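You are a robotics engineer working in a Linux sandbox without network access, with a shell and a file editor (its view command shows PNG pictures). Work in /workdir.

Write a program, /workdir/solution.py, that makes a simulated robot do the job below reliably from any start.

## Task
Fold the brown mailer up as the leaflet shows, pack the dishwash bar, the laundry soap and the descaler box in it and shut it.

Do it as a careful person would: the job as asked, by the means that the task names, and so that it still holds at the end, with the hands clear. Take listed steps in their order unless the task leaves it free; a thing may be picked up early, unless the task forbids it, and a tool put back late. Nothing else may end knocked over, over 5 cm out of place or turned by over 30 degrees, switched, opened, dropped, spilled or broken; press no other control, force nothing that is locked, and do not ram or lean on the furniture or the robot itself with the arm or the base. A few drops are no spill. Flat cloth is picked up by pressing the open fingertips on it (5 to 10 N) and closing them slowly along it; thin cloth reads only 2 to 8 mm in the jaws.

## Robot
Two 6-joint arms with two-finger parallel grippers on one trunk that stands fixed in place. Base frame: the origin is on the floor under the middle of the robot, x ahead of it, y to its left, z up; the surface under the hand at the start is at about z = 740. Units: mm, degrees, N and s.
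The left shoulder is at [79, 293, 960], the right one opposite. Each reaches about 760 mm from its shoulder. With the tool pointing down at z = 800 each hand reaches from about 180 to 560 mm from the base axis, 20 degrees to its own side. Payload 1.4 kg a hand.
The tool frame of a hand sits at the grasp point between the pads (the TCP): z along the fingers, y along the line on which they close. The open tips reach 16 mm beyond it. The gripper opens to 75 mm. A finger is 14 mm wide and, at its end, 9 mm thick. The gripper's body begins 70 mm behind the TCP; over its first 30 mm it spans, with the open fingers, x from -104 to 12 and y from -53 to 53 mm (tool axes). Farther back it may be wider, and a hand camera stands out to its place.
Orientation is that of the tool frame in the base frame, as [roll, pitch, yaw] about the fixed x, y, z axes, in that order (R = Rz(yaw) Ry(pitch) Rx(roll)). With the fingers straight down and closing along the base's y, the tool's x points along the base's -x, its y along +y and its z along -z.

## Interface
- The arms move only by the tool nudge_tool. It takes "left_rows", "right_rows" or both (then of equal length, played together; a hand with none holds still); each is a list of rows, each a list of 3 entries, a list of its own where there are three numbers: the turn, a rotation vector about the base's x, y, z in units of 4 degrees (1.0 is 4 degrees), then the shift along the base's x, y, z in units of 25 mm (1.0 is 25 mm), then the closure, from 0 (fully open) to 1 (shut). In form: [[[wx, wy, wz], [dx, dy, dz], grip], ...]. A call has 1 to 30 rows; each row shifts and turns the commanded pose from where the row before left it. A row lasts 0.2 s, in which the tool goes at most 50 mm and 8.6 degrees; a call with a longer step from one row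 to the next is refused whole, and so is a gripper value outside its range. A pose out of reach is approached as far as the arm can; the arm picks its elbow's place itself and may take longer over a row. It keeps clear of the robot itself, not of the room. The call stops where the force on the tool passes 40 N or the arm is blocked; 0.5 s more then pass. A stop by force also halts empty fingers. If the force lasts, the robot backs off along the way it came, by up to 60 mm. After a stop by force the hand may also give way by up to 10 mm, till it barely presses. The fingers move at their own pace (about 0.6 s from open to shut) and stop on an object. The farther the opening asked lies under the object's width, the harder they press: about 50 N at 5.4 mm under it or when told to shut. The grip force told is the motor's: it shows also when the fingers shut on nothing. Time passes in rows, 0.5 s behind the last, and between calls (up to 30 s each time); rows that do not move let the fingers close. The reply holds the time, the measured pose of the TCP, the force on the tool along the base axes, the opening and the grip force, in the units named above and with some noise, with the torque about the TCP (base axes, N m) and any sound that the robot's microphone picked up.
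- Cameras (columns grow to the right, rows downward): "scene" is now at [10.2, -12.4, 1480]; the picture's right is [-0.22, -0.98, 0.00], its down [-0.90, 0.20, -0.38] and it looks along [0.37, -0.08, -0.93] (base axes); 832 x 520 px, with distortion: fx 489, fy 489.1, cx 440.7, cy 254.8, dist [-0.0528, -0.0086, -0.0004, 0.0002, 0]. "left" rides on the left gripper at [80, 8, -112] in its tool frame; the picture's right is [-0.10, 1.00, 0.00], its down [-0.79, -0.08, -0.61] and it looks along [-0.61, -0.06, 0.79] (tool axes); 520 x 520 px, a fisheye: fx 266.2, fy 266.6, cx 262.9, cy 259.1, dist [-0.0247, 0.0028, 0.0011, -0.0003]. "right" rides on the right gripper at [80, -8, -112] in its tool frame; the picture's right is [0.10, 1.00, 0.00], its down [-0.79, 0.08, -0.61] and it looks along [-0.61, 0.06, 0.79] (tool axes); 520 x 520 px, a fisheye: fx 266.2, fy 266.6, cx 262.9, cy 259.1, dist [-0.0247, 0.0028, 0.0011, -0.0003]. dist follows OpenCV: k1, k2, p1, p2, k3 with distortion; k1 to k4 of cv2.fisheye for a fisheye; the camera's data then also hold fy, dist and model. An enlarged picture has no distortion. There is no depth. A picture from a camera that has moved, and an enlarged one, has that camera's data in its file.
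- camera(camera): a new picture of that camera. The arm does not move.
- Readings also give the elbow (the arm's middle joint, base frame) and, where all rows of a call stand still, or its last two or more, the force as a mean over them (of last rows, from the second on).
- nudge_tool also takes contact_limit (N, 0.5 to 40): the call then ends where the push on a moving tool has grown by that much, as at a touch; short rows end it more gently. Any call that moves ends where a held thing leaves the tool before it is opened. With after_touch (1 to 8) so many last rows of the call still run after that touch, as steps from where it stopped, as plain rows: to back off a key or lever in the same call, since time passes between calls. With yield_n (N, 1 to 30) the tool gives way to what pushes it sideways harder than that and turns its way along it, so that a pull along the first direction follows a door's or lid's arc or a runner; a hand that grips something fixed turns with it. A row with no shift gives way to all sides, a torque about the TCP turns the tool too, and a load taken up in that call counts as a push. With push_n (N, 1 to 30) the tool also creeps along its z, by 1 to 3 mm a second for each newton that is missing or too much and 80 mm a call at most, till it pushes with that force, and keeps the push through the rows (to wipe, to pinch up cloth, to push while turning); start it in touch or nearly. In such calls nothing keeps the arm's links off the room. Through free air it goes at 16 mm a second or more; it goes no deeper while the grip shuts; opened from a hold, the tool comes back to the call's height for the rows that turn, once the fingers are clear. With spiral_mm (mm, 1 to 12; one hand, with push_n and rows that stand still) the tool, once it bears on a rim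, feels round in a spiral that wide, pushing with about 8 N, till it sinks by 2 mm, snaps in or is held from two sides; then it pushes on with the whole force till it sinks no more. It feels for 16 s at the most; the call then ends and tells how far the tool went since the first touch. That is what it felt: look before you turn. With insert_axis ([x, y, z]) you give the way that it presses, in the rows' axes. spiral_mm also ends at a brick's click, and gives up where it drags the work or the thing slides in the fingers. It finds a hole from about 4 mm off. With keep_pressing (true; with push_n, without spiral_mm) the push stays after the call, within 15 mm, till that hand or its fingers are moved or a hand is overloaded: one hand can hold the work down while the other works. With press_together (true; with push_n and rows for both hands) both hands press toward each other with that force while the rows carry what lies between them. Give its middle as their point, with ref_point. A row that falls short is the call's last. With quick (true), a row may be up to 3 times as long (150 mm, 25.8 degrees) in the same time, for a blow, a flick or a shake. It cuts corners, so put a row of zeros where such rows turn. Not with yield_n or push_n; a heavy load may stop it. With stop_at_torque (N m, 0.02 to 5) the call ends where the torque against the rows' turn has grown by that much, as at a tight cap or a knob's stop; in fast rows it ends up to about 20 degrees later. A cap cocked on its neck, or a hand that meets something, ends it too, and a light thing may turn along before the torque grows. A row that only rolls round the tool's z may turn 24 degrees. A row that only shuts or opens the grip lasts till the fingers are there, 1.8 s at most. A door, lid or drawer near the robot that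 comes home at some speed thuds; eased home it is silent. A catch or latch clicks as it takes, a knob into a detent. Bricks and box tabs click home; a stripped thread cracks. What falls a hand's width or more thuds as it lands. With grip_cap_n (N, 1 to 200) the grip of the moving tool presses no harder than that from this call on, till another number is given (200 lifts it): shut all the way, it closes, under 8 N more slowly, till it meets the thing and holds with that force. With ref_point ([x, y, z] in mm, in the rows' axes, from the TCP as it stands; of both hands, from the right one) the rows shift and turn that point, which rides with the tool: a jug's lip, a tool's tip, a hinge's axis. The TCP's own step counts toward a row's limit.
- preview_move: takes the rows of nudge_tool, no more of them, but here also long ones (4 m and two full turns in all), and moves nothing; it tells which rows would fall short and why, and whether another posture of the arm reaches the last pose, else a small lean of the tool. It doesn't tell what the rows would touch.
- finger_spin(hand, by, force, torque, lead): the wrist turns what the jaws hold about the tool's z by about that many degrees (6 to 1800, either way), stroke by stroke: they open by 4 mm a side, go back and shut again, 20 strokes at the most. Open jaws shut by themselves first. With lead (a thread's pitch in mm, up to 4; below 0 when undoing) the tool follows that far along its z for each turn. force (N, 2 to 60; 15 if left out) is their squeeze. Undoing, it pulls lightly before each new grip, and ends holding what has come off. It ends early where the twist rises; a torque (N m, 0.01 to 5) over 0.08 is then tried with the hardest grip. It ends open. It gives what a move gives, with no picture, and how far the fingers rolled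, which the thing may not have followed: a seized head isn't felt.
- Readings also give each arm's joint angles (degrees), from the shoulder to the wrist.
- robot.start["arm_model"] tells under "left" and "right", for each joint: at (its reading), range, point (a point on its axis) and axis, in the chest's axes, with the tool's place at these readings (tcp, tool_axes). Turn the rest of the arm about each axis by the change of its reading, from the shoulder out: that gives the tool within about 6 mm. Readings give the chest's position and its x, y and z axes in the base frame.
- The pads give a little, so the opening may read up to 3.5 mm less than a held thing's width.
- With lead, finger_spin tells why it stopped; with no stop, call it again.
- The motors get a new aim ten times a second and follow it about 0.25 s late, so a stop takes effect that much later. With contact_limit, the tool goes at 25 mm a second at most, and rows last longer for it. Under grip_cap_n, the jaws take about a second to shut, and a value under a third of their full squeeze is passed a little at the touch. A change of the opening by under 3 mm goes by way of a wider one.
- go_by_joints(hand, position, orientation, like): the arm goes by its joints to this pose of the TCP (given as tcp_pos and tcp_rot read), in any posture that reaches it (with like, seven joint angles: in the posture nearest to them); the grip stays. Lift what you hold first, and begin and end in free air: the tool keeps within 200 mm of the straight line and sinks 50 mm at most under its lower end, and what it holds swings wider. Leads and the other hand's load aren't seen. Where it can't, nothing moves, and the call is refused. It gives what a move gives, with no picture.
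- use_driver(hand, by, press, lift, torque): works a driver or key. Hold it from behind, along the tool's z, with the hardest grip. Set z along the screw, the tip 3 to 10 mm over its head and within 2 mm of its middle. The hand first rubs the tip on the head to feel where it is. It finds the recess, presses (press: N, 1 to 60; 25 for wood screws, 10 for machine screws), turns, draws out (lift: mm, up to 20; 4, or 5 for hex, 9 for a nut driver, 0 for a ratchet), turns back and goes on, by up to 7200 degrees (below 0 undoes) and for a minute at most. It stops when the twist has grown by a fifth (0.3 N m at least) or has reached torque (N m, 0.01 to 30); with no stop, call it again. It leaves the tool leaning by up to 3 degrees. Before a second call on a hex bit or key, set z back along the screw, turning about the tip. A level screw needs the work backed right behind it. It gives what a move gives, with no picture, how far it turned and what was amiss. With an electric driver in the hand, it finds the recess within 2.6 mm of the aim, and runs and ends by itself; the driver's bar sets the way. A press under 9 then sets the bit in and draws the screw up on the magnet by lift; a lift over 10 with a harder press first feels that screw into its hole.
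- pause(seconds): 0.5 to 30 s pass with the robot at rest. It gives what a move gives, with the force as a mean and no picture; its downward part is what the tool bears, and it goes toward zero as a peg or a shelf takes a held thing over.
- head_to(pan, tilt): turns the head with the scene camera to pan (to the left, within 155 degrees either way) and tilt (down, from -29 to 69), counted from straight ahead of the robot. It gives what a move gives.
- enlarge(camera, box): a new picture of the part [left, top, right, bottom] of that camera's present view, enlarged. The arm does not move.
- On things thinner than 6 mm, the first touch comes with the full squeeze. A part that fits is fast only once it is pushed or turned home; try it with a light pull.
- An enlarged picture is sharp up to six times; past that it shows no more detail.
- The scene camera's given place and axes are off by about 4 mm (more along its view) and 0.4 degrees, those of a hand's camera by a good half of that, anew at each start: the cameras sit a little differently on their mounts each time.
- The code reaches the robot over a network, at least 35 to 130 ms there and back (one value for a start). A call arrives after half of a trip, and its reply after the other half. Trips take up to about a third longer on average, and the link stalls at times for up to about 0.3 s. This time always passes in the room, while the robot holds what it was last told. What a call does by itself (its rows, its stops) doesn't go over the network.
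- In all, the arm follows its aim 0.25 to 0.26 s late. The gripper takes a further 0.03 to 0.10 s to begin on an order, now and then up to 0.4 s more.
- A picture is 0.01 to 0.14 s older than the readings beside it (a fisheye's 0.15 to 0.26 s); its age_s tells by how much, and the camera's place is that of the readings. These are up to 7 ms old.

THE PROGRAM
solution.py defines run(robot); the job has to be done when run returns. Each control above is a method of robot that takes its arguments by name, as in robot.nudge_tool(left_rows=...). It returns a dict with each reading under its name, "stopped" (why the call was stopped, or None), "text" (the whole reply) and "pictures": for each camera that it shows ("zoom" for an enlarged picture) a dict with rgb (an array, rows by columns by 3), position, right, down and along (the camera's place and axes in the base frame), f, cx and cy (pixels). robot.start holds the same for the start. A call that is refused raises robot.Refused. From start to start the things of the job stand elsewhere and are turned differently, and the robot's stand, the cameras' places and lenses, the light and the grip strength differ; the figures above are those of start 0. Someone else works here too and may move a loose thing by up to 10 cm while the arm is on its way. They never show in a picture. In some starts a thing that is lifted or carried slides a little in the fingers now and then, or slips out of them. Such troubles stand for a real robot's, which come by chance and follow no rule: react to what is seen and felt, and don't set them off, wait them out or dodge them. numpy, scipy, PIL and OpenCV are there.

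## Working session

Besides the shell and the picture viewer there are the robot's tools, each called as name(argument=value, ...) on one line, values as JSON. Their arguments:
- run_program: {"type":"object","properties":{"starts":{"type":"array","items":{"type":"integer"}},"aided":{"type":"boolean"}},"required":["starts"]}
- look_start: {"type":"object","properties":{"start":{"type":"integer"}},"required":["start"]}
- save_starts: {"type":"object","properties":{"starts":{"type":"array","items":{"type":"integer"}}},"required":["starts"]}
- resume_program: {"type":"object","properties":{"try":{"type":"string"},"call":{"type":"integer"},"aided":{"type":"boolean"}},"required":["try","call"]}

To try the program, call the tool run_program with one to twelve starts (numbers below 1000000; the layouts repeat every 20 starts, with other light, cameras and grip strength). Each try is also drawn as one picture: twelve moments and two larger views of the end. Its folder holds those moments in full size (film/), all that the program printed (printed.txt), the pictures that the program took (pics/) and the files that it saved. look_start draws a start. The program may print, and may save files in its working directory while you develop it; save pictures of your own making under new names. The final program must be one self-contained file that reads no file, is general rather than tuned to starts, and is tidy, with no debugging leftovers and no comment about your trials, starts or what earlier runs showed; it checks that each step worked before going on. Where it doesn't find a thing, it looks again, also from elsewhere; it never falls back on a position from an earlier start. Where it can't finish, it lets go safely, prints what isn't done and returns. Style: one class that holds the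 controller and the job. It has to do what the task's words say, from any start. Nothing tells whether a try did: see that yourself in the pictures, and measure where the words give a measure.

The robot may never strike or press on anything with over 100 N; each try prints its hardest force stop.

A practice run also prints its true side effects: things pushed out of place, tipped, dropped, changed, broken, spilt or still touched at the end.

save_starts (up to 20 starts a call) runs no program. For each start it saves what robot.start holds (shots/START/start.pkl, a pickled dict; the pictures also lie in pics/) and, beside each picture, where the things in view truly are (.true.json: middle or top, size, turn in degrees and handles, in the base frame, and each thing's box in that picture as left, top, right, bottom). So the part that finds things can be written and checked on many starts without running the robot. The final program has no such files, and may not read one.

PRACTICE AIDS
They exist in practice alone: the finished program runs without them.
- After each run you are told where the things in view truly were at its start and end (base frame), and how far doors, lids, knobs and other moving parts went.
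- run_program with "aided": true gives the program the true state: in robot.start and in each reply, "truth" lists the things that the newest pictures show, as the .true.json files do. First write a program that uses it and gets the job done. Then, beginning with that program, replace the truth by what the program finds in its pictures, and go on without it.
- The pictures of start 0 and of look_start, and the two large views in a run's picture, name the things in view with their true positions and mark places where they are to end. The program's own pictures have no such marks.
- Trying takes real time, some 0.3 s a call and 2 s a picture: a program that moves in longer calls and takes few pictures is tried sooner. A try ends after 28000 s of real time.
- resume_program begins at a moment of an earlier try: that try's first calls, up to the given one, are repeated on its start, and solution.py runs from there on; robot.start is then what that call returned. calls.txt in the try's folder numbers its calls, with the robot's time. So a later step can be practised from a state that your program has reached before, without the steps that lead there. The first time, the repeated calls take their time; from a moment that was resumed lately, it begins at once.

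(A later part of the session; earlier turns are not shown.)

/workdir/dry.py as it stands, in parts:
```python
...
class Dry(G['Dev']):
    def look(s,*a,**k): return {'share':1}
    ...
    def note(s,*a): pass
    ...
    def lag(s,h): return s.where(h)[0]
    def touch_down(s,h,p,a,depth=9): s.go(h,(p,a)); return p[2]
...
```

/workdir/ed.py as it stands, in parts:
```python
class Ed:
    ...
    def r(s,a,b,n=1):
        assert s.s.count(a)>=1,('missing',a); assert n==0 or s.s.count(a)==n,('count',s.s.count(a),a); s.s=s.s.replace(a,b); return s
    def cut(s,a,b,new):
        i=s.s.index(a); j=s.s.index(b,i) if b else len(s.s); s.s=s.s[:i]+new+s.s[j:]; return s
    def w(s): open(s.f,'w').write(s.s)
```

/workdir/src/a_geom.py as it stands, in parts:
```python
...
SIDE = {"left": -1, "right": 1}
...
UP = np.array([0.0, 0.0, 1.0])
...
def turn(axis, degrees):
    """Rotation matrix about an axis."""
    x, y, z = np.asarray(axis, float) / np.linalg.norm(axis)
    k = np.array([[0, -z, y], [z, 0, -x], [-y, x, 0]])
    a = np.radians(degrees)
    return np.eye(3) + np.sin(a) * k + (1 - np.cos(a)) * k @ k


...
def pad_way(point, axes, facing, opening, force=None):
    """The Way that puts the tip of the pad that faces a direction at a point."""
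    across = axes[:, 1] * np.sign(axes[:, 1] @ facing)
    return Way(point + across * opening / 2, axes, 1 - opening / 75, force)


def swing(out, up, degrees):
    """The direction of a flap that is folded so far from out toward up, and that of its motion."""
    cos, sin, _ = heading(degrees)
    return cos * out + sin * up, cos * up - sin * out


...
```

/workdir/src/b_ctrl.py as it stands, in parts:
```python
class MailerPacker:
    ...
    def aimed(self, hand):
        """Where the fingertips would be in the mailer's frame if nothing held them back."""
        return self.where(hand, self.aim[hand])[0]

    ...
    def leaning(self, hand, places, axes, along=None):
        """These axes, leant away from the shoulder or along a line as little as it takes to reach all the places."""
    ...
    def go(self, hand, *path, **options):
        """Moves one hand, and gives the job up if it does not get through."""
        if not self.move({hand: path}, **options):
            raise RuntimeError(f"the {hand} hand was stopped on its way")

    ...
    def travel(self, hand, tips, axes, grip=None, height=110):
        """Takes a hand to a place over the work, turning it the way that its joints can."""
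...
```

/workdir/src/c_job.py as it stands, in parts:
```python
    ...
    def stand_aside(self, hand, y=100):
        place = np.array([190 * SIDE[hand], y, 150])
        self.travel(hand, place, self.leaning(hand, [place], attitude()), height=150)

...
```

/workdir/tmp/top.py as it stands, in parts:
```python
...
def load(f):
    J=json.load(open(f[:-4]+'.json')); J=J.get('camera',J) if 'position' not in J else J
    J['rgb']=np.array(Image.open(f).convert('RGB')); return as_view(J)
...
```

```bash
cd /workdir && cat src/c_job.py && cat src/dev.py && cat dev/x1.py && cat build.py && cat dry.py && cat ed.py && cat lg.py && cat mont.py
```

```text
    # Getting ready

    def park(self, *hands):
        """Takes hands up and out to their own sides, clear of the scene camera's view."""
        poses = {}
        for hand in hands:
            axes, place = self.aim[hand]
            high = np.array([max(place[0], 280), place[1], max(place[2], 960)])
            poses[hand] = [(axes, high, self.grip[hand]),
                           (np.diag([-1.0, 1, -1]), np.array([270.0, -SIDE[hand] * 480, 1000]), self.grip[hand])]
        self.send(poses)

    def find_mailer(self):
        self.park(*HANDS)
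        for pan, tilt in ((-8, 60), (-25, 56), (12, 56)):
            self.reading = self.robot.head_to(pan=pan, tilt=tilt)
            self.state[self.SLOT["mailer"]] = [330, -140, -90]
            view = self.survey(span=240, twist=60)
            if view:
                return view
        raise RuntimeError("the flat mailer is not found")

    def calibrate(self, hand):
        """Looks at the flat blank from several postures, which gives the arm's joint offsets."""
        s = SIDE[hand]
        square = turn(UP, -90 - self.state[20])
        measured = False
        for tips, spin, lean in (((50 * s, 110, 120), 0, 10), ((120 * s, 150, 80), 45 * s, 15), ((90 * s, 90, 90), -35 * s, 0)):
            tips = square @ tips
            self.go(hand, (tips, self.leaning(hand, [tips], square @ attitude(spin, lean)), 0.0))
            view = self.view_of(hand)
            if not measured and self.find_fingertips(hand, view):
                measured = True
                view = self.view_of(hand)
            if self.absorb(hand, view, 0.3) is None:
                self.look(hand)

    def stand_aside(self, hand, y=100):
        place = np.array([190 * SIDE[hand], y, 150])
        self.travel(hand, place, self.leaning(hand, [place], attitude()), height=150)

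    # Holding and sliding

    def hold_down(self, hand, place, axes=None, force=15.0, height=110):
        """Pins the card to the table with the shut fingertips."""
        spot = np.array([*place, 3.0])
        axes = self.leaning(hand, [spot, spot + height * UP], attitude() if axes is None else axes)
        self.travel(hand, spot + 14 * UP, axes, 1.0, height)
        spot[2] = self.touch_down(hand, spot, axes)
        self.go(hand, Way(spot, axes, force=-force * UP), step=12)
        spot[2] = max(self.where(hand)[0][2], spot[2] - 5)
        self.go(hand, Way(spot, axes, force=-force * UP), step=12)
        self.pins[hand] = (self.offset_pose(hand, self.to_base(hand, spot, axes), -1), force)

    def slide_blank(self, target):
        """Slides the flat blank under both hands' fingertips to a place (x, y, yaw) in the base frame."""
        for _ in range(3):
            x, y, yaw = np.array(target) - self.state[self.SLOT["mailer"]]
            if np.hypot(x, y) < 15 and abs(yaw) < 6:
                return
            self.frame = {}
            shift = self.mailer_pose()[0].T @ [x, y, 0]
            square = turn(UP, -90 - self.state[20])
            spots = {hand: np.array([SIDE[hand] * 135, 98, 3.0]) for hand in HANDS}
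            ways = {hand: [turn(UP, yaw * f) @ spots[hand] + shift * f for f in np.linspace(0, 1, 5)] for hand in HANDS}
            axes = {hand: self.leaning(hand, ways[hand] + [ways[hand][k] + 70 * UP for k in (0, -1)], square @ attitude()) for hand in HANDS}
            self.move({hand: [(spots[hand] + 70 * UP, axes[hand], 1.0), (spots[hand] + 12 * UP, axes[hand])] for hand in HANDS})
            extra = {hand: (self.touch_down(hand, spots[hand], axes[hand]) - 3) * UP for hand in HANDS}
            for part in (slice(0, 4), slice(4, 5), slice(4, 5)):
                self.move({hand: [Way(p + extra[hand], axes[hand], force=-6 * UP) for p in ways[hand][part]] for hand in HANDS}, step=12)
                for hand in HANDS:
                    extra[hand] += np.clip(ways[hand][part][-1] - self.where(hand)[0], -12, 12) * [0.7, 0.7, 0]
            ends = {hand: self.where(hand)[0] for hand in HANDS}
            self.move({hand: [(ends[hand] + z * UP, axes[hand]) for z in (0, 10, 70)] for hand in HANDS}, step=25)
            across = ends["right"] - ends["left"]
            yaw = np.degrees(np.arctan2(across[1], across[0]))
            middle = (ends["right"] + ends["left"]) / 2 - turn(UP, yaw) @ [0, 98, 0]
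            self.state[self.SLOT["mailer"]] += [*(self.mailer_pose()[0] @ middle)[:2], yaw]
            self.look("right", slack=15)

    def clear_of_tray(self, x, yaw, room=0.0):
        """The place at this x and yaw, as near the middle as may be, that leaves the blank room on its left."""
        rim = (np.vstack([polygon for polygon, _, _ in RIMS.values()]) - [room, 0, 0]) @ turn(UP, yaw).T
        for y in range(-80, -300, -5):
            if all(np.hypot(*(rim + [x, y, 0] - place)[:, :2].T).min() > 82 for place, _ in self.products.values()):
                break
        return x, y, yaw

    # Folding

    def lift_edge(self, hand, name, at, length, axes, force):
        """Lifts a flap's free edge to some 30 degrees with the outer pad of the open gripper.

        A lying flap is bent up by friction alone, a little at a time: what stays of each bend
        lets the pad get a deeper hold. The force is what the crease takes at the edge.
        """
        root, out, up = hinge(name, at, self.angles)
        edge = root + length * out
        tool = self.leaning(hand, [edge - 30 * out + 70 * UP, edge - 65 * out + 30 * UP],
                            turn(np.cross(UP, out), 6) @ axes, np.cross(UP, out))
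        squeeze = -out * (1.6 * force + 4.5)
        bends, caught = 0, False
        for _ in range(9):
            if not caught:
                self.travel(hand, pad_way(edge + 7 * out + 50 * UP, tool, -out, 75).tips, tool, 0.0, 80)
                self.look(hand, loose={name: 5})
                edge = root + length * out - 1.5 * UP
                beside = pad_way(edge + 7 * out, tool, -out, 75).tips
                self.go(hand, (beside + 8 * UP, tool))
                edge[2] += self.touch_down(hand, beside, tool) - beside[2]
            path = [pad_way(edge + 7 * out + UP, tool, -out, 75)] if caught else []
            path += [pad_way(edge, tool, -out, 75, squeeze - press * UP) for press in (4, 4, 3)]
            for angle in np.array([0, 0.12, 0.3, 0.5, 0.75, 1]) * (21 if bends == 0 else 27):
                point = edge + length * (swing(out, up, angle)[0] - out)
                path.append(pad_way(point, tool, -out, 75, squeeze))
            self.go(hand, *path, step=10); self.note('lift',hand)
            caught = self.lag(hand) @ out > 0.4 * (self.aimed(hand) - path[-1].tips) @ -out
            bends += caught
            if bends > 2:
                return tool
            self.go(hand, pad_way([*(edge + 7 * out)[:2], point[2]] if caught else point + 30 * UP, tool, -out, 75), step=20)
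        raise RuntimeError(f"the {name} could not be lifted")

    def press_over(self, hand, name, at, length, tool, force, first, last, bear):
        """Pushes a raised flap on with the outer pad, from one angle to another and on till it bears."""
        root, out, up = hinge(name, at, self.angles)
        end = root - length * out
        leant = self.leaning(hand, [end, end + 70 * UP], turn(np.cross(UP, out), 20) @ tool)

        def way(angle):
            direction, onward = swing(out, up, angle)
            point = root + direction * length - np.interp(angle, [45, 70], [4, 12]) * (UP if angle < 90 else direction)
            point[2] += np.interp(angle, [100, 178], [0, 3])
            share = np.interp(angle, [45, 80], [0, 1])
            axes = turn_by(turn_vector(leant @ tool.T) * np.interp(angle, [45, 120], [0, 1])) @ tool
            opening = np.interp(angle, [75, 135], [75, 15])
            return pad_way(point, axes, -out, opening, force * (share * onward - (1 - share) * 2 * out))

        self.move({hand: [way(a) for a in np.linspace(first, last, 2 + (last - first) // 13)]}, step=20); self.note(name, *HANDS)
        for angle in range(last + 6, 195, 6):
            if self.reading[f"{hand}_contact_force"][2] > bear or not self.move({hand: [way(angle)]}, step=20):
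                break
            self.note('%s %d'%(name,angle), hand)
        tips, axes = self.where(hand)
        self.go(hand, (tips + 5 * out + 25 * UP, axes), step=25)
        self.rise(hand, 90)

    def crease_wing(self, hand):
        """Presses a wing over flat, from where it springs back to about square."""
        s, name = SIDE[hand], f"{hand} wing"
        self.stand_aside(hand)
        self.hold_down(OTHER[hand], (-62 * s, 180), attitude(0, 10, 90 - 90 * s))
        self.press_over(hand, name, 205, 53, self.lift_edge(hand, name, 205, 53, attitude(), 3), 3, 58, 170, 7)
        self.angles[name] = 88.0

    def raise_back_wall(self):
        """Draws the lid forward by its right wing, so that the back wall folds up under it.

        The blank is then carried out to where the hands have room at its front.
        """
        self.stand_aside("right")
        self.hold_down("left", (25, 15), attitude(-180, 30, 0), force=20, height=90)
        grasp = np.array([98, 169.5, 12])
        axes = self.leaning("right", [grasp, grasp + 70 * UP], attitude(0, 15, 270), np.array([0, 1, 0]))
        self.travel("right", grasp + 70 * UP, axes, 0.2, 80)
        self.look("right")
        self.go("right", (grasp, axes))
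        self.go("right", (grasp, axes, 1.0))
        if self.reading["right_gripper_width"] < 0.8:
            raise RuntimeError("the wing is not in the jaws")
        root, out, up = hinge("back", 98, {})
        lever = self.where("right")[0] - root - 63 * out

        def way(angle, share=1.0):
            rotation = turn([1, 0, 0], np.interp(angle, [0, 30, 110, 165], [0, 12, 15, 40]))
            marks = [0, 30, 60, 100, 125, 145, 165]
            push = [0, np.interp(angle, marks, [0, -4, -8, -10, -6, -3, -2]), np.interp(angle, marks, [6, 6, 4, 0, -8, -14, -18])]
            return Way(root + 63 * swing(out, up, angle)[0] + rotation @ lever, rotation @ axes, None, share * np.array(push))

        def fold(angle, end, step):
            share = 1.0
            for _ in range(12):
                before = angle
                free = self.move({"right": [way(angle + step, share)]}, step=15)
                tips, held = self.where("right")
                _, y, z = tips - held @ axes.T @ lever - root
                angle = np.degrees(np.arctan2(z, y)); self.note('z %d %.1f'%(angle,share),'right')
                if angle > end or (angle > 130 and (not free or self.reading["right_contact_force"][2] > 17)):
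                    return angle
                share = min(share + 0.15, 1.6) if angle < before + step / 2 else max(share - 0.1, 1.0)
            raise RuntimeError("the back wall does not fold")

        angle = fold(0, 108, 17)
        self.go("left", ([-10, -10, 60], attitude(-180, 30, 0)), ([-100, -20, 150], attitude(-150, 30, 0)))
        angle = fold(angle, 155, 6)
        self.go("right", *map(way, np.linspace(angle, 66, 6), (0.5, 0.4, 0.3, 0.2, 0.1, 0)), step=15); self.note('rest','right')
        target = self.clear_of_tray(*WORK_PLACE, 5)
        x, y, yaw = target - self.state[self.SLOT["mailer"]]
        shift, (tips, held, *_) = self.mailer_pose()[0].T @ [x, y, 0], way(66)
        self.go("right", *((turn(UP, yaw * f) @ tips + shift * f - 5 * UP, turn(UP, yaw * f) @ held) for f in (0.33, 0.67, 1)), step=25)
        self.state[self.SLOT["mailer"]], self.frame = target, {}; self.note('carry','right')
        self.go("right", (*self.where("right"), 0.6))
        self.rise("right", 170)
        self.angles.update(back=64.0, lid=-66.0)
        self.look("right", slack=12, loose={"back": 8, "lid": 10})

    def raise_front_wall(self):
        """Lifts the front wall in line with the pin and presses it over."""
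        self.stand_aside("left", 0)
        self.hold_down("right", (-40, 15), attitude(90, 20, 270), force=20, height=140)
        tool = self.lift_edge("left", "front", -70, 62.3, attitude(-90), 4.5)
        self.press_over("left", "front", -70, 62.3, tool, 4.5, 50, 130, 24)
        self.angles["front"] = 78.0

    def fold_ear(self, hand, end):
        """Pushes an ear of a standing wall far round, from where it springs back to about square."""
        name, s = f"{hand} {end} ear", SIDE[hand]
        sense = 1 if end == "back" else -1
        spins = [0, -25 * s, -62 * s] if end == "back" else [-55 * s, 0, 62 * s]

        root, out, up = hinge(name, 95 * sense, self.angles)
        places = [root + 44 * swing(out, up, angle)[0] - 25 * up * (angle == 0) + z * UP for angle in (0, 90, 165) for z in (0, 60)]
        leant = self.leaning(hand, places, attitude()) @ attitude().T

        def way(angle, gap, force=0):
            root, out, up = hinge(name, 95 * sense, self.angles)
            direction, onward = swing(out, up, angle)
            axes = leant @ attitude(np.interp(angle, [0, 90, 152], spins))
            gap += max(0, -20 * axes[:, 2] @ onward)
            return Way(root + 44 * direction - gap * onward, axes, 1.0, force * onward)

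        start = way(0, 22 if end == "back" else 45)
        self.travel(hand, [*start.tips[:2], 100], start.axes, 1.0, 100)
        self.look(hand, loose={end: 8})
        path = [way(0, 22 if end == "back" else 45)] + [way(angle, 9, 1.5) for angle in range(0, 166, 15)]
        for k in range(0,len(path),4):
            self.go(hand, *path[k:k+4], step=25); self.note(name, hand)
        self.go(hand, way(135, 9), way(105, 9), step=25)
        self.rise(hand, 100)
        self.angles[name] = 80.0; self.note(name,hand)

    def stand_side(self, hand):
        """Stands a side wall up, from where it springs back to a slant."""
        tool = self.lift_edge(hand, f"{hand} outer", 0, 130.3, attitude(), 1.3)
        root, out, up = hinge(f"{hand} outer", 0, self.angles)
        path = [pad_way(root + 120 * swing(out, up, a)[0], tool, -out, 75, -3 * out) for a in range(35, 96, 12)]
        self.go(hand, *path, step=20); self.note('up', hand)
        self.go(hand, *(pad_way(root + 118 * swing(out, up, a)[0], tool, -out, 75) for a in (80, 65, 50, 35)), step=25); self.note('back', hand)
        self.rise(hand, 150); self.note('rel', hand)

    def roll_side(self, hand):
        """Rolls the inner wall over the ears and pinches its tabs home."""
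        root, out, up = hinge(f"{hand} outer", 0, self.angles)
        top = root + 63 * up - 4 * out

        def way(point, lean, opening, force=None):
            return pad_way(point, turn(np.cross(UP, out), lean) @ attitude(), out, opening, force)

        self.go(hand, way(root + 150 * out + 150 * up, 15, 75), way(root + 135 * out + 45 * up, 15, 75))
        path = [way(root + 116 * swing(out, up, a)[0] + 7 * out, 15, 75, -2 * out) for a in range(30, 91, 15)]
        self.go(hand, *path, step=20); self.note('b1', hand)
        for a in range(105, 271, 15):
            direction, onward = swing(out, up, a)
            point = top + 48 * direction - 5 * onward
            gap = float(np.clip((root - point) @ out + np.interp(a, [180, 270], [8, 3]), 12, 75))
            self.go(hand, way(point, np.interp(a, [90, 180], [15, 0]), gap, 3 * onward), step=20); self.note('b%d' % a, hand)
        self.go(hand, way(point, 0, gap)._replace(grip=1.0)); self.note('pinch', hand)
        self.go(hand, way(point, 0, gap)._replace(grip=0.6)); self.note('open', hand)
        self.rise(hand, 130)

    def note(self,*a): pass
import pickle, base64, zlib
np.set_printoptions(precision=1,suppress=True,linewidth=220)
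class Spy:
    def __init__(s,robot,n0=0): s.r=robot; s.n=n0; s.start=robot.start; s.Refused=robot.Refused; s.truth={}; s.log=[]; s.eat(robot.start)
    def eat(s,r):
        for t in r.get('truth',[]): s.truth[t['name']]=dict(t,n=s.n)
    def __getattr__(s,k):
        def f(**kw):
            r=getattr(s.r,k)(**kw); s.n+=1; s.eat(r); s.log.append((s.n,k,{a:b for a,b in r.items() if a not in('pictures','arm_model')}))
            if r.get('stopped'): print('   STOP',s.n,r['stopped'][:200])
            for l in r['text'].split('\n'):
                if 'out of reach' in l: print('   SHORT',s.n,l[:230])
                if 'sound' in l.lower() or 'click' in l or 'thud' in l: print('   SOUND',s.n,l[:200])
            return r
        return f
def draw(view,pose,angles,fit=None,k=1.5):
    im=cv2.resize(np.asarray(view['rgb']),None,fx=k,fy=k,interpolation=cv2.INTER_CUBIC); F=panel_frames(angles)
    for n,(V,_,_) in RIMS.items():
        r,o=F[n]; u=(project(view,(V@r.T+o)@pose[0].T+pose[1])+.5)*k-.5
        cv2.polylines(im,[np.round(np.clip(u,-4000,4000)*8).astype(np.int32)],True,(0,255,255),1,cv2.LINE_AA,3)
    if fit:
        for p,g,l in zip(fit['pixels'],fit['good'],fit['lit']):
            if l: cv2.circle(im,tuple(np.round((p+.5)*k-.5).astype(int).tolist()),1,(0,0,255) if g else (255,0,0),-1)
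    return im
KEEP=('state','covariance','angles','aim','grip','frame','mount','tip_shift')
class Dev(MailerPacker):
    def __init__(s,robot,saved=None):
        if saved is None: super().__init__(Spy(robot)); return
        D=pickle.loads(zlib.decompress(base64.b64decode(saved))); s.robot=Spy(robot,D.pop('n')); s.reading=D.pop('reading'); s.robot.start=dict(robot.start,arm_model=D.pop('arm_model')); s.__dict__.update(D)
    def mark(s,name):
        D={k:v for k,v in s.__dict__.items() if k not in('robot','reading')}; D.update(n=s.robot.n,arm_model=s.robot.start['arm_model'],reading={k:v for k,v in s.reading.items() if k not in('pictures','truth','text')})
        open(f'mark_{name}.txt','w').write(f'{s.robot.n} '+base64.b64encode(zlib.compress(pickle.dumps(D))).decode()); print('MARK',name,s.robot.n,'t',s.reading['t'],s.tr())
    def tr(s):
        T=s.robot.truth; M=T.get('brown mailer',{})
        A=' '.join(''.join(w[0] for w in n.split()[2:])+'=%.0f'%t['now']+('?' if s.robot.n-t['n']>1 else '') for n,t in T.items() if abs(t.get('now',0))>.9)
        return f"[{M.get('centre',[0,0])[:3]} {M.get('yaw')} {M.get('tilt') or ''} {A}]"
    quiet=()
    def note(s,tag,*hands):
        if tag.split()[0] in s.quiet: return
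        print(s.robot.n,tag,*[f"{h[0]}:{s.where(h)[0]} lag{s.lag(h).round()} F{(s.mailer_pose()[0].T@s.reading[h+'_contact_force']).round()} w{s.reading[h+'_gripper_width']}" for h in hands],s.tr())
    def absorb(s,camera,view,slack,loose=None):
        p=s.mailer_pose(); A=dict(s.angles); f=super().absorb(camera,view,slack,loose)
        pickle.dump(({k:v for k,v in view.items() if k not in('light','brown','red')},p,A,f),open(f'v{s.robot.n:03d}.pkl','wb'))
        if f is None: print('  look',s.robot.n,camera,'FAILED'); cv2.imwrite(f'f{s.robot.n:03d}.jpg',draw(view,p,A)[...,::-1]); return f
        cv2.imwrite(f'f{s.robot.n:03d}.jpg',draw(view,f['pose'],f['angles'],f)[...,::-1])
        print('  look',s.robot.n,camera,f['found'],'%.2f'%f['share'],'chg',f['change'],'M',s.state[18:],' '.join(''.join(w[0] for w in n.split())+'=%.0f'%a for n,a in s.angles.items() if a))
        return f
    def touch_down(s,hand,place,axes,depth=15.):
        z=super().touch_down(hand,place,axes,depth)
        if 'touch' not in s.quiet: print('  touch',hand,np.array(place,float),'%.1f'%(z-place[2]),'lean %.0f'%np.degrees(np.arccos(-axes[2,2])),'Fz',s.reading[hand+'_contact_force'][2])
        return z
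    def find_fingertips(s,hand,view):
        r=super().find_fingertips(hand,view); print('  tips',hand,r,s.tip_shift[hand]); return r
    def shot(s,P=(0,0,40),half=200):
        v=s.view_of('scene'); R,t=s.mailer_pose(); c=R@np.array(P,float)+t
        s.enlarged('scene',v,[c+[0,half,0],c-[0,half,0]],0)
    def send(s,poses,step=45.,**o):
        r=super().send(poses,step,**o); W={}
        for h in HANDS:
            R,t=s.frame.get(h) or s.mailer_pose(); a,p=s.offset_pose(h,s.aim[h],1); W[h]=(s.where(h)[0],R.T@(p+a@TIP-t))
        s.robot.log[-1][2]['where']=W; return r
    def a(s,n): return s.robot.truth.get('brown mailer '+n,{}).get('now')
    def done(s): pickle.dump(s.robot.log,open('log.pkl','wb'))
def main(d):
    d.quiet=('lift','touch','right','left','z')
    if not d.key:
        view=d.find_mailer()
        d.products={n:find_product(view,n,(450,180),330) for n in PRODUCTS}
        d.calibrate('right'); d.park('right'); d.calibrate('left'); d.mark('cal')
        d.slide_blank(d.clear_of_tray(float(np.clip(d.state[18]-80,310,355)),-58)); d.mark('slid')
    d.crease_wing('right'); d.mark('rw')
    d.crease_wing('left'); d.mark('lw')
    d.raise_back_wall(); d.mark('z')
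    d.quiet=('touch',)
    d.raise_front_wall(); d.note('rest','left'); d.mark('front')
    d.hold_down('right',(40,-10),attitude(0,15,180),height=140)
    d.fold_ear('left','front'); d.fold_ear('left','back'); d.mark('lears')
    d.stand_aside('left',0)
    d.stand_aside('right',0)
    d.hold_down('left',(-30,-10),attitude(0,20,0),height=140)
    d.fold_ear('right','front'); d.fold_ear('right','back')
    d.mark('ears')
    d.stand_side('right'); d.mark('stood')
    d.roll_side('right'); d.note('rel','right'); d.mark('rolled')
import sys,glob,os
# build.py experiment [run:mark ...]
s=''.join(open(f).read() for f in sorted(glob.glob('src/[a-x]_*.py')))+open('src/dev.py').read()
saved={}
for a in sys.argv[2:]:
    r,m=a.split(':'); run=sorted(glob.glob(f'runs/{r}*'))[0]; n,b=open(f'{run}/mark_{m}.txt').read().split(); saved[a]=b; print('resume',os.path.basename(run),n)
s+=f'\nSAVED={saved!r}\n'+open(f'dev/{sys.argv[1]}.py').read()+'''
def run(robot):
    key=None
    if SAVED:
        def off(k):
            r=pickle.loads(zlib.decompress(base64.b64decode(SAVED[k])))['reading']
            return abs(r['t']-robot.start['t'])+sum(np.abs(np.array(r[h+'_tcp_pos'])-robot.start[h+'_tcp_pos']).sum() for h in HANDS)
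        key=min(SAVED,key=off)
    d=Dev(robot,SAVED.get(key)); d.key=key
    try: main(d)
    except RuntimeError as e: print('GAVE UP',e); d.note('end',*HANDS)
    finally: d.done()
'''
open('solution.py','w').write(s); compile(s,'s','exec')
# dry run of solution.py (dev build) with an ideal arm and no sight
import sys,os,pickle,zlib,base64,runpy,numpy as np,traceback
from scipy.spatial.transform import Rotation as Rot
G=runpy.run_path('/workdir/solution.py'); G=G['run'].__globals__
os.makedirs('/tmp/dry',exist_ok=True); os.chdir('/tmp/dry')
S=pickle.load(open('/workdir/shots/14/start.pkl','rb'))
class Fake:
    Refused=Exception
    def __init__(s): s.start=S
    def nudge_tool(s,**kw):
        d=s.d; r=dict(d.reading); r.update(stopped=None,text=''); n=0
        for h in('left','right'):
            rows=kw.get(h+'_rows')
            if not rows: continue
            R,p=d.read_pose(h); n=len(rows)
            for k,(w,t,g) in enumerate(rows):
                assert np.linalg.norm(w)*4<8.6 and np.linalg.norm(t)*25<50 and -1e-9<=g<=1+1e-9,(w,t,g)
                R=Rot.from_rotvec(np.array(w)*4,degrees=True).as_matrix()@R; p=p+25*np.array(t)
                if k%3==2 or k==n-1:
                    q,m=d.inverse(h,(R,p))
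                    if m>1: print('   DRY reach',h,'row',k,p.round(),q.round(),round(m,1),[f.name for f in traceback.extract_stack()[-7:-3]])
                    r[h+'_joint angles']=list(np.insert(q,2,0)); d.reading=dict(r)
            r[h+'_tcp_pos']=p; r[h+'_tcp_rot']=Rot.from_matrix(R).as_euler('xyz',degrees=True); r[h+'_gripper_width']=max(75*(1-g),2.); r[h+'_contact_force']=np.zeros(3)
        r['t']=round(r['t']+.2*n+.6,1); return r
    def pause(s,seconds): return s.d.reading
    def head_to(s,**k): return s.d.reading
class Dry(G['Dev']):
    def look(s,*a,**k): return {'share':1}
    def move(s,paths,step=45.,**o):
        return super().move({h:[G['Way'](*w)._replace(force=None) for w in p] for h,p in paths.items()},step,**o)
    def shot(s,*a,**k): pass
    def a(s,n): return 80.
    def note(s,*a): pass
    def mark(s,n): print('  mark',n,s.reading['t'])
    def lag(s,h): return s.where(h)[0]
    def touch_down(s,h,p,a,depth=9): s.go(h,(p,a)); return p[2]
for key,b in G['SAVED'].items():
    f=Fake(); d=Dry(f,b); f.d=d; d.key=key; d.aim={h:d.read_pose(h) for h in d.aim}; print('dry',key)
    try: G['main'](d)
    except RuntimeError as e: print('GAVE UP',e,[f.name for f in traceback.extract_tb(e.__traceback__)[1:]])
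class Ed:
    def __init__(s,f): s.f=f; s.s=open(f).read()
    def r(s,a,b,n=1):
        assert s.s.count(a)>=1,('missing',a); assert n==0 or s.s.count(a)==n,('count',s.s.count(a),a); s.s=s.s.replace(a,b); return s
    def cut(s,a,b,new):
        i=s.s.index(a); j=s.s.index(b,i) if b else len(s.s); s.s=s.s[:i]+new+s.s[j:]; return s
    def w(s): open(s.f,'w').write(s.s)
import pickle,sys,glob,numpy as np
from scipy.spatial.transform import Rotation as Rot
np.set_printoptions(precision=1,suppress=True,linewidth=220)
run=sorted(glob.glob('runs/*'))[-1] if sys.argv[1]=='last' else sorted(glob.glob(f'runs/{sys.argv[1]}*'))[0]
L=pickle.load(open(run+'/log.pkl','rb')); h=sys.argv[2]; a,b=int(sys.argv[3]),int(sys.argv[4])
M=None
for i,tag,r in L:
    for t in r.get('truth',[]):
        if t['name']=='brown mailer': M=t
    if not a<=i<=b or h+'_tcp_pos' not in r: continue
    MR=Rot.from_euler('z',M['yaw'],degrees=True).as_matrix(); MO=np.r_[M['centre'][:2],740]
    R=Rot.from_euler('xyz',r[h+'_tcp_rot'],degrees=True).as_matrix(); p=np.array(r[h+'_tcp_pos'])
    A={''.join(w[0] for w in t['name'].split()[2:]):t['now'] for t in r.get('truth',[]) if abs(t.get('now',0))>.25}
    W=r.get('where',{}).get(h)
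    print(i,r['t'],*(('aim',W[1],'tip',W[0]) if W else ('read',MR.T@(p+16*R[:,2]-MO))),'F',MR.T@r[h+'_contact_force'],'w',r[h+'_gripper_width'],M['centre'][:2],M['yaw'],A,(r['stopped'] or '')[:30])
import sys
from PIL import Image, ImageDraw
import numpy as np
# usage: mont.py out cols width run file...
out,cols,w,run=sys.argv[1],int(sys.argv[2]),int(sys.argv[3]),sys.argv[4]
import glob,os
if run=='last': run=sorted(glob.glob('runs/*'))[-1]
elif not os.path.isdir(run): run=glob.glob(f'runs/{int(run):03d}_*')[0]
fs=[]
for a in sys.argv[5:]:
    fs+=sorted(glob.glob(f'{run}/pics/{int(a):03d}_*.png')) if a.isdigit() else sorted(glob.glob(f'{run}/pics/{a}.png'))
ims=[]
for f in fs:
    im=Image.open(f).convert('RGB'); h=int(w*.625)
    s=min(w/im.width,h/im.height) if any('zoom' in g or 'scene' in g for g in fs) else w/im.width
    im=im.resize((int(im.width*s),int(im.height*s)),Image.LANCZOS)
    a=np.array(im).astype(float); a=255*(a/255)**0.75; im=Image.fromarray(a.astype(np.uint8))
    ImageDraw.Draw(im).text((3,3),os.path.basename(f)[:-4],fill=(255,255,0)); ims.append(im)
H=max(i.height for i in ims)
W=Image.new('RGB',(w*cols,H*((len(ims)+cols-1)//cols)))
for i,im in enumerate(ims): W.paste(im,((i%cols)*w,(i//cols)*H))
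W.save(f'tmp/{out}.png'); print(len(ims),W.size)
```

```bash
cd /workdir && ls runs | tail -12 && ls runs/049_start13 runs/049_start13/film runs/049_start13/pics | head -100; ls tmp | head -100
```

```text
046_start19
047_start13
047_start14
047_start17
047_start19
048_start13
048_start14
048_start19
049_start13
049_start14
049_start19
050_start14
runs/049_start13:
calls.txt
f003.jpg
f007.jpg
f009.jpg
f011.jpg
f016.jpg
f018.jpg
f020.jpg
f030.jpg
f040.jpg
f051.jpg
f060.jpg
f067.jpg
f085.jpg
f094.jpg
f113.jpg
f129.jpg
film
film.png
log.pkl
mark_cal.txt
mark_lw.txt
mark_rw.txt
mark_slid.txt
mark_z.txt
pics
printed.txt
solution.py
v003.pkl
v007.pkl
v009.pkl
v011.pkl
v016.pkl
v018.pkl
v020.pkl
v030.pkl
v040.pkl
v051.pkl
v060.pkl
v067.pkl
v085.pkl
v094.pkl
v113.pkl
v129.pkl

runs/049_start13/film:
00_0s.png
01_13s.png
02_29s.png
03_42s.png
04_52s.png
05_72s.png
06_88s.png
07_107s.png
08_120s.png
09_134s.png
10_164s.png
11_178s.png

runs/049_start13/pics:
000_left.json
000_left.png
000_right.json
000_right.png
000_scene.json
000_scene.png
003_scene.json
003_scene.png
006_right.json
006_right.png
007_zoom.json
007_zoom.png
008_right.json
008_right.png
010_right.json
010_right.png
013_right.json
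013_right.png
017_left.json
017_left.png
018_zoom.json
018_zoom.png
019_left.json
019_left.png
021_left.json
021_left.png
024_left.json
024_left.png
036_right.json
036_right.png
047_right.json
047_right.png
060_right.json
060_right.png
071_right.json
071_right.png
079_right.json
079_right.png
101_left.json
a.png
all0.png
all1.png
b.png
cal.pkl
prof.py
rect.png
rect.py
t_prod.py
top.py
```

View /workdir/start0/pics/000_scene.png

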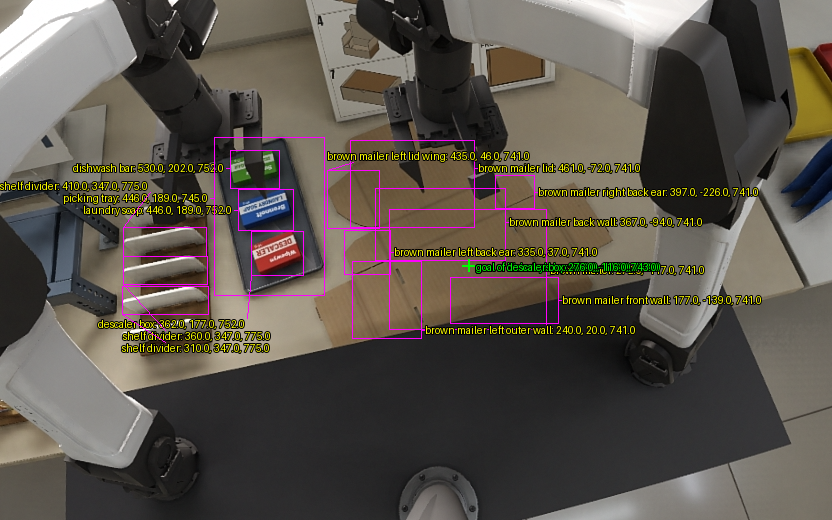

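```bash
cd /workdir && cat runs/049_start13/printed.txt | cut -c1-260 | tail -70; cat runs/050_start14/printed.txt | cut -c1-220 | head -40
```

```text
  look 3 scene 348 0.99 chg [-6.5 -2.5 -1.2  0.1 -0.3  0.4] M [ 329.3 -108.2  -82.8] 
  tips right True [ 3.1 -3.1 -2.1]
  look 7 right 197 0.99 chg [ 3.6  5.7  1.1  2.3 -1.2  0. ] M [ 327.7 -109.6  -82.9] 
  look 9 right 174 0.99 chg [ 0.5 -3.  -0.2 -0.4  0.1  0.4] M [ 327.1 -109.1  -82.9] 
  look 11 right 195 0.98 chg [-1.3  2.3  0.5  0.8  0.1 -0.8] M [ 326.7 -105.3  -83.1] 
  tips left True [ 0.9  1.3 -0.2]
  look 16 left 186 0.99 chg [  8.5 -26.5  23.3  -4.6  -6.   -2.4] M [ 324.7 -102.7  -83. ] 
  look 18 left 188 0.99 chg [ -5.2   8.6 -11.6   1.2   0.8  -0.5] M [ 323.3 -102.9  -82.7] 
  look 20 left 214 0.99 chg [-4.4  0.3 -6.1  0.2  0.7  0.8] M [ 323.3 -104.   -82.6] 
MARK cal 20 t 29.4 [[332.0, -106.0, 741.0] -83.0  ]
  look 30 right 178 0.98 chg [ -7.5 -13.8   1.5   0.    0.2  -6.2] M [ 315.8 -107.1  -65.9] 
  look 40 right 172 0.98 chg [-3.  -6.7  1.5  0.1  0.  -3.1] M [ 313.  -109.1  -61.5] 
MARK slid 40 t 51.3 [[321.0, -114.0, 741.0] -62.0  ]
  look 51 right 125 0.96 chg [ 1.3 -2.2 -1.6 -0.2  0.  -0.2] M [ 313.9 -110.   -61.7] rw=-0
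  look 60 right 124 0.95 chg [ 0.6  0.5 -0.8 -0.1  0.   0.2] M [ 314.3 -110.2  -61.6] rw=0
  look 67 right 124 0.95 chg [-0.3  0.5 -1.4 -0.2  0.   0.1] M [ 313.9 -110.   -61.5] rw=2
MARK rw 76 t 97.8 [[321.0, -114.0, 742.0] -62.0  rlw=93]
  look 85 left 138 0.95 chg [-6.3  2.6 -5.9  0.5  0.5 -0.2] M [ 310.9 -108.1  -61.7] rw=89 lw=-1
  look 94 left 130 0.94 chg [ 2.7 -0.4 -4.4  0.3  0.4 -0.6] M [ 312.2 -107.6  -62.4] rw=91 lw=1
MARK lw 105 t 137.8 [[321.0, -112.0, 742.0] -63.0  rlw=89 llw=95]
  look 113 right 156 0.85 chg [ 3.4 -4.2 -1.7 -0.1  0.  -0.3] M [ 315.2 -110.3  -62.7] rw=89 lw=94
125 rest r:[ 95.1 127.5  78.2] lag[-1. -2. -1.] F[-0. -3. -0.] w1.8 [[322.0, -114.0, 742.0] -63.0  bw=69 rlw=90 l=-59 llw=94]
126 carry r:[ 95.6 129.1  72.7] lag[-1. -0.  0.] F[-0.  2.  1.] w1.8 [[343.0, -96.0, 741.0] -95.0  bw=60 rlw=89 l=-50 llw=94?]
  look 129 right 192 0.89 chg [-5.7  2.7  1.4 -0.   0.1  0.3] M [338.5 -93.2 -94.7] rw=89 lw=94 b=60 l=-56
MARK z 129 t 170.7 [[343.0, -97.0, 741.0] -95.0  bw=60 rlw=89 l=-57 llw=94]
   SHORT 131 right hand out of reach, approached as far as the arm can: row 13 (row 13: the arm would meet the other arm; short by 8.0 mm and 4.0 degrees)
GAVE UP the right hand was stopped on its way
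131 end l:[-188.9    0.5  150.5] lag[1. 0. 1.] F[-1. -1.  0.] w0.0 r:[-22.   29.5 146.1] lag[0. 0. 0.] F[ 1. -2. -1.] w0.0 [[343.0, -97.0, 741.0] -95.0  bw=60 rlw=89 l=-57 llw=94]
  look 40 right 123 0.94 chg [ 3.5 -2.   0.2 -0.  -0.2  0.2] M [ 316.3 -128.5  -62.4] 
T 4 9.3 0 z3.2 sq x106.3 z4.2 t5.3 [7. 4.] lift x80 z19 -> 0.5
T 4 13 0 z3.4 sq x104.5 z4.6 t6.0 [9. 2.] lift x103 z17 -> 12.2
T 2.5 9.3 0 z2.2 sq x106.1 z3.5 t4.0 [7. 3.] lift x105 z16 -> 12.8
T 2.5 13 0 z2.0 sq x104.3 z2.5 t4.1 [10.  2.] lift x104 z16 -> 12.9
T 1 9.3 0 z2.4 sq x106.2 z2.5 t2.7 [8. 2.] lift x105 z17 -> 14.4
T 1 13 0 z2.2 sq x104.1 z1.9 t3.0 [10.  3.] lift x103 z17 -> 15.1
T 6 9.3 0 z5.0 sq x106.4 z6.3 t7.3 [7. 1.] lift x105 z19 -> 14.1
T 6 13 0 z5.0 sq x104.3 z5.6 t7.7 [9. 3.] lift x103 z19 -> 13.7
T 4 9.3 1 z3.0 sq x106.5 z4.0 t5.1 [5. 2.] lift x105 z17 -> 13.3
T 4 13 1 z3.0 sq x104.3 z4.6 t5.9 [11.  3.] lift x103 z18 -> 14.1
T 2.5 9.3 1 z2.0 sq x105.9 z2.6 t3.9 [7. 4.] lift x104 z18 -> 15.6
T 2.5 13 1 z2.0 sq x104.3 z2.9 t4.3 [10.  2.] lift x102 z17 -> 15.3
T 1 9.3 1 z2.0 sq x105.7 z2.2 t2.7 [7. 1.] lift x104 z16 -> 15.5
T 1 13 1 z2.1 sq x104.2 z2.3 t3.1 [9. 1.] lift x103 z17 -> 16.3
T 6 9.3 1 z4.5 sq x106.5 z5.8 t7.4 [7. 5.] lift x105 z19 -> 14.8
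T 6 13 1 z4.4 sq x104.5 z6.1 t7.9 [10.  2.] lift x103 z19 -> 15.9
```

View /workdir/runs/049_start13/film/11_178s.png

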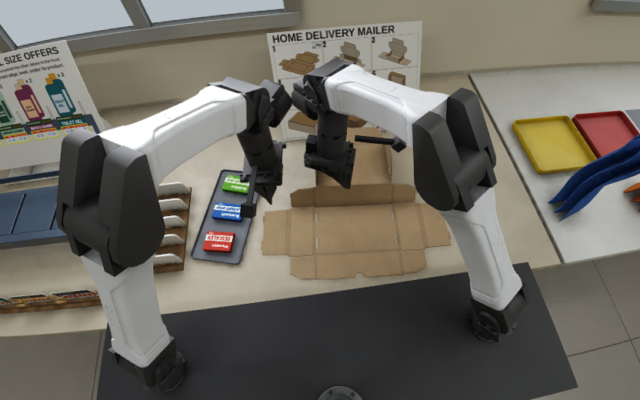

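```bash
cd /workdir && cat dev/x3.py; cat runs/049_start13/calls.txt | tail -5 | cut -c1-300; python3 - <<'E'
import pickle
S=pickle.load(open('/workdir/shots/14/start.pkl','rb'))
import json,glob
for t in json.load(open(glob.glob('/workdir/shots/14/pics/*scene.true.json')[0])): print({k:v for k,v in t.items() if k!='box'})
E
```

```text
def main(d):
    d.quiet=('touch',)
    hand,name='right','right wing'
    d.stand_aside(hand); d.hold_down('left',(-62,180),attitude(0,10,0))
    root,out,up=hinge(name,205,{}); length=53
    first=True
    for tilt,sq,fast in [(t,s,f) for f in (0,1) for t in (4,2.5,1,6) for s in (9.3,13)]:
        edge=root+length*out
        tool=d.leaning(hand,[edge-30*out+70*UP,edge-65*out+30*UP],turn(np.cross(UP,out),tilt)@attitude(),np.cross(UP,out))
        if first:
            d.travel(hand,pad_way(edge+7*out+50*UP,tool,-out,75).tips,tool,0.,80); d.look(hand); first=False
        edge=edge-1.5*UP
        beside=pad_way(edge+7*out,tool,-out,75).tips
        d.go(hand,(beside+18*UP,tool),(beside+8*UP,tool))
        z=d.touch_down(hand,beside,tool); edge[2]+=z-beside[2]
        squeeze=-out*sq
        d.go(hand,*[pad_way(edge,tool,-out,75,squeeze-p*UP) for p in (4,4,3)],step=10)
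        p1,a1=d.where(hand); F=d.mailer_pose()[0].T@d.reading[hand+'_contact_force']
        A=np.array([0.3,1] if fast else [0,0.12,0.3,0.5,0.75,1])*16
        d.go(hand,*[pad_way(edge+length*(swing(out,up,a)[0]-out),tool,-out,75,squeeze) for a in A],step=25 if fast else 10)
        p2,a2=d.where(hand)
        print('T',tilt,sq,fast,'z%.1f'%z,'sq x%.1f z%.1f t%.1f'%(p1[0],p1[2],np.degrees(np.arcsin(-a1[0,2]))),F[[0,2]].round(),'lift x%.0f z%.0f'%(p2[0],p2[2]),'->',d.a('right lid wing'))
        d.go(hand,(beside+[0,0,p2[2]+3],tool),step=25)
        if d.a('right lid wing')>0.6:
            on=pad_way(edge-10*out,tool,-out,75).tips
            d.go(hand,(on+20*UP,tool),(on,tool),step=25)
127 169.5 s nudge_tool
128 170.7 s nudge_tool
129 170.8 s camera
130 175.0 s nudge_tool
131 178.3 s nudge_toolTraceback (most recent call last):
  File "<stdin>", line 4, in <module>
AttributeError: 'str' object has no attribute 'items'
```

```bash
cd /workdir && python3 - <<'E'
import pickle
import json,glob
J=json.load(open(glob.glob('/workdir/shots/14/pics/*scene.true.json')[0]))
print(type(J), list(J)[:5])
T=J['things'] if 'things' in J else J
for t in (T if isinstance(T,list) else T.values()): print(t if not isinstance(t,dict) else {k:v for k,v in t.items() if k!='box'})
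E
python3 - <<'E'
import sys; sys.path.insert(0,'/workdir')
from ed import Ed
e=Ed('/workdir/src/c_job.py')
e.cut('''        tool = self.leaning(hand, [edge - 30 * out''','''    def press_over''','''        level = self.leaning(hand, [edge - 30 * out + 70 * UP, edge - 65 * out + 30 * UP], axes, np.cross(UP, out))
        bends, misses, caught = 0, 0, False
        while misses < 7:
            if not caught:
                tool = turn(np.cross(UP, out), (1.5, 0, 3)[misses % 3]) @ level
                squeeze = -out * (1.6 * force + 7 + 0.5 * misses)
                self.travel(hand, pad_way(edge + 7 * out + 50 * UP, tool, -out, 75).tips, tool, 0.0, 80)
                self.look(hand, loose={name: 5})
                edge = root + length * out - 1.5 * UP
                beside = pad_way(edge + 7 * out, tool, -out, 75).tips
                self.go(hand, (beside + 8 * UP, tool))
                edge[2] += self.touch_down(hand, beside, tool) - beside[2]
            path = [pad_way(edge + 7 * out + UP, tool, -out, 75)] if caught else []
            self.go(hand, *path, *(pad_way(edge, tool, -out, 75, squeeze - press * UP) for press in (4, 4, 3)), step=10); self.note('lift sq',hand)
            angles = np.array([0.2, 0.6, 1]) * (21 if bends == 0 else 27)
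            points = [edge + length * (swing(out, up, angle)[0] - out) for angle in angles]
            path = [pad_way(point, tool, -out, 75, squeeze) for point in points]
            self.go(hand, *path, step=25); self.note('lift',hand)
            caught = self.lag(hand) @ out > 0.4 * (self.aimed(hand) - path[-1].tips) @ -out
            bends, misses = bends + caught, misses + (not caught)
            if bends > 2:
                return tool
            away = [*(edge + 7 * out)[:2], points[-1][2]] if caught else points[-1] + 30 * UP
            self.go(hand, pad_way(away, tool, -out, 75), step=20)
        raise RuntimeError(f"the {name} could not be lifted")

''')
e.r('''        place = np.array([190 * SIDE[hand], y, 150])''','''        place = np.array([far * SIDE[hand], y, 150])''').r('def stand_aside(self, hand, y=100):','def stand_aside(self, hand, y=100, far=190):')
e.r('self.stand_aside("left", 0)','self.stand_aside("left", -20, 270)')
e.w()
e=Ed('/workdir/dev/x1.py')
e.r("d.stand_aside('left',0)","d.stand_aside('left',0,260)").r("d.stand_aside('right',0)","d.stand_aside('right',0,260)").w()
E
python3 build.py x1 047_start19:slid 047_start14:slid && python3 dry.py && python3 build.py x1
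```

```text
<class 'dict'> ['time_s', 'things']
{'name': 'brown mailer', 'centre': [324.0, -141.0, 741.0], 'size': [216.0, 133.0, 3.0], 'yaw': -85.0, 'tilt': 0, 'foot_top_z': [740.0, 743.0]}
{'name': 'dishwash bar', 'centre': [511.0, 231.0, 752.0], 'size': [75.0, 48.0, 17.0], 'yaw': 101.0, 'tilt': 0, 'foot_top_z': [744.0, 761.0]}
{'name': 'brown mailer inside', 'top': [328.0, -141.0, 743.0], 'size': [172.0, 106.0], 'yaw': -85.0}
{'name': 'laundry soap', 'centre': [428.0, 210.0, 752.0], 'size': [80.0, 45.0, 16.0], 'yaw': 104.0, 'tilt': 0, 'foot_top_z': [744.0, 760.0]}
{'name': 'descaler box', 'centre': [346.0, 190.0, 752.0], 'size': [70.0, 50.0, 16.0], 'yaw': 107.0, 'tilt': 0, 'foot_top_z': [744.0, 760.0]}
{'name': 'brown mailer left outer wall', 'centre': [312.0, -2.0, 741.0], 'moves': 'turns', 'axis': [1.0, 0.09, 0.0], 'pivot': [315.0, -33.0, 741.0], 'now': 0.0, 'shut_open': [90.0, 0.0]}
{'name': 'brown mailer back wall', 'centre': [422.0, -132.0, 741.0], 'moves': 'turns', 'axis': [0.09, -1.0, 0.0], 'pivot': [390.0, -135.0, 741.0], 'now': -0.0, 'shut_open': [90.0, 0.0]}
{'name': 'brown mailer front wall', 'centre': [227.0, -150.0, 741.0], 'moves': 'turns', 'axis': [-0.09, 1.0, 0.0], 'pivot': [258.0, -147.0, 741.0], 'now': 0.0, 'shut_open': [90.0, 0.0]}
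{'name': 'brown mailer left wall top', 'centre': [309.0, 33.0, 741.0], 'moves': 'turns', 'axis': [1.0, 0.09, 0.0], 'pivot': [309.0, 30.0, 741.0], 'now': 0.0, 'shut_open': [90.0, 0.0]}
{'name': 'brown mailer left back ear', 'centre': [409.0, 2.0, 741.0], 'handles': [[403.0, 26.0, 741.0]], 'moves': 'turns', 'axis': [1.0, 0.09, 0.0], 'pivot': [413.0, -28.0, 741.0], 'now': 0.0, 'shut_open': [90.0, 0.0]}
{'name': 'brown mailer left front ear', 'centre': [216.0, -15.0, 741.0], 'handles': [[218.0, 10.0, 741.0]], 'moves': 'turns', 'axis': [1.0, 0.09, 0.0], 'pivot': [217.0, -45.0, 741.0], 'now': -0.0, 'shut_open': [90.0, 0.0]}
{'name': 'bath cleaner card', 'centre': [246.0, 574.0, 778.0], 'size': [90.0, 64.0, 1.0], 'yaw': -90.0, 'tilt': 89, 'foot_top_z': [746.0, 810.0]}
{'name': 'shelf divider', 'centre': [310.0, 397.0, 775.0], 'size': [5.0, 111.0, 55.0], 'yaw': 0.0, 'tilt': 0, 'foot_top_z': [748.0, 803.0]}
{'name': 'brown mailer left inner wall', 'centre': [306.0, 67.0, 741.0], 'handles': [[304.0, 90.0, 741.0]], 'moves': 'turns', 'axis': [1.0, 0.09, 0.0], 'pivot': [308.0, 36.0, 741.0], 'now': 0.0, 'shut_open': [90.0, 0.0]}
{'name': 'shelf divider', 'centre': [360.0, 397.0, 775.0], 'size': [5.0, 111.0, 55.0], 'yaw': 0.0, 'tilt': 0, 'foot_top_z': [748.0, 803.0]}
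{'name': 'brown mailer right outer wall', 'centre': [336.0, -280.0, 741.0], 'moves': 'turns', 'axis': [-1.0, -0.09, 0.0], 'pivot': [334.0, -249.0, 741.0], 'now': 0.0, 'shut_open': [90.0, 0.0]}
resume 047_start19 38
resume 047_start14 30
dry 047_start19:slid
  mark rw 78.0
  mark lw 106.8
  mark z 142.0
  mark front 179.8
  mark lears 213.8
  mark ears 247.8
  mark stood 268.6
  mark rolled 285.8
dry 047_start14:slid
  mark rw 70.1
  mark lw 98.7
  mark z 133.9
  mark front 171.5
  mark lears 205.7
  mark ears 239.5
  mark stood 260.3
  mark rolled 277.5
```

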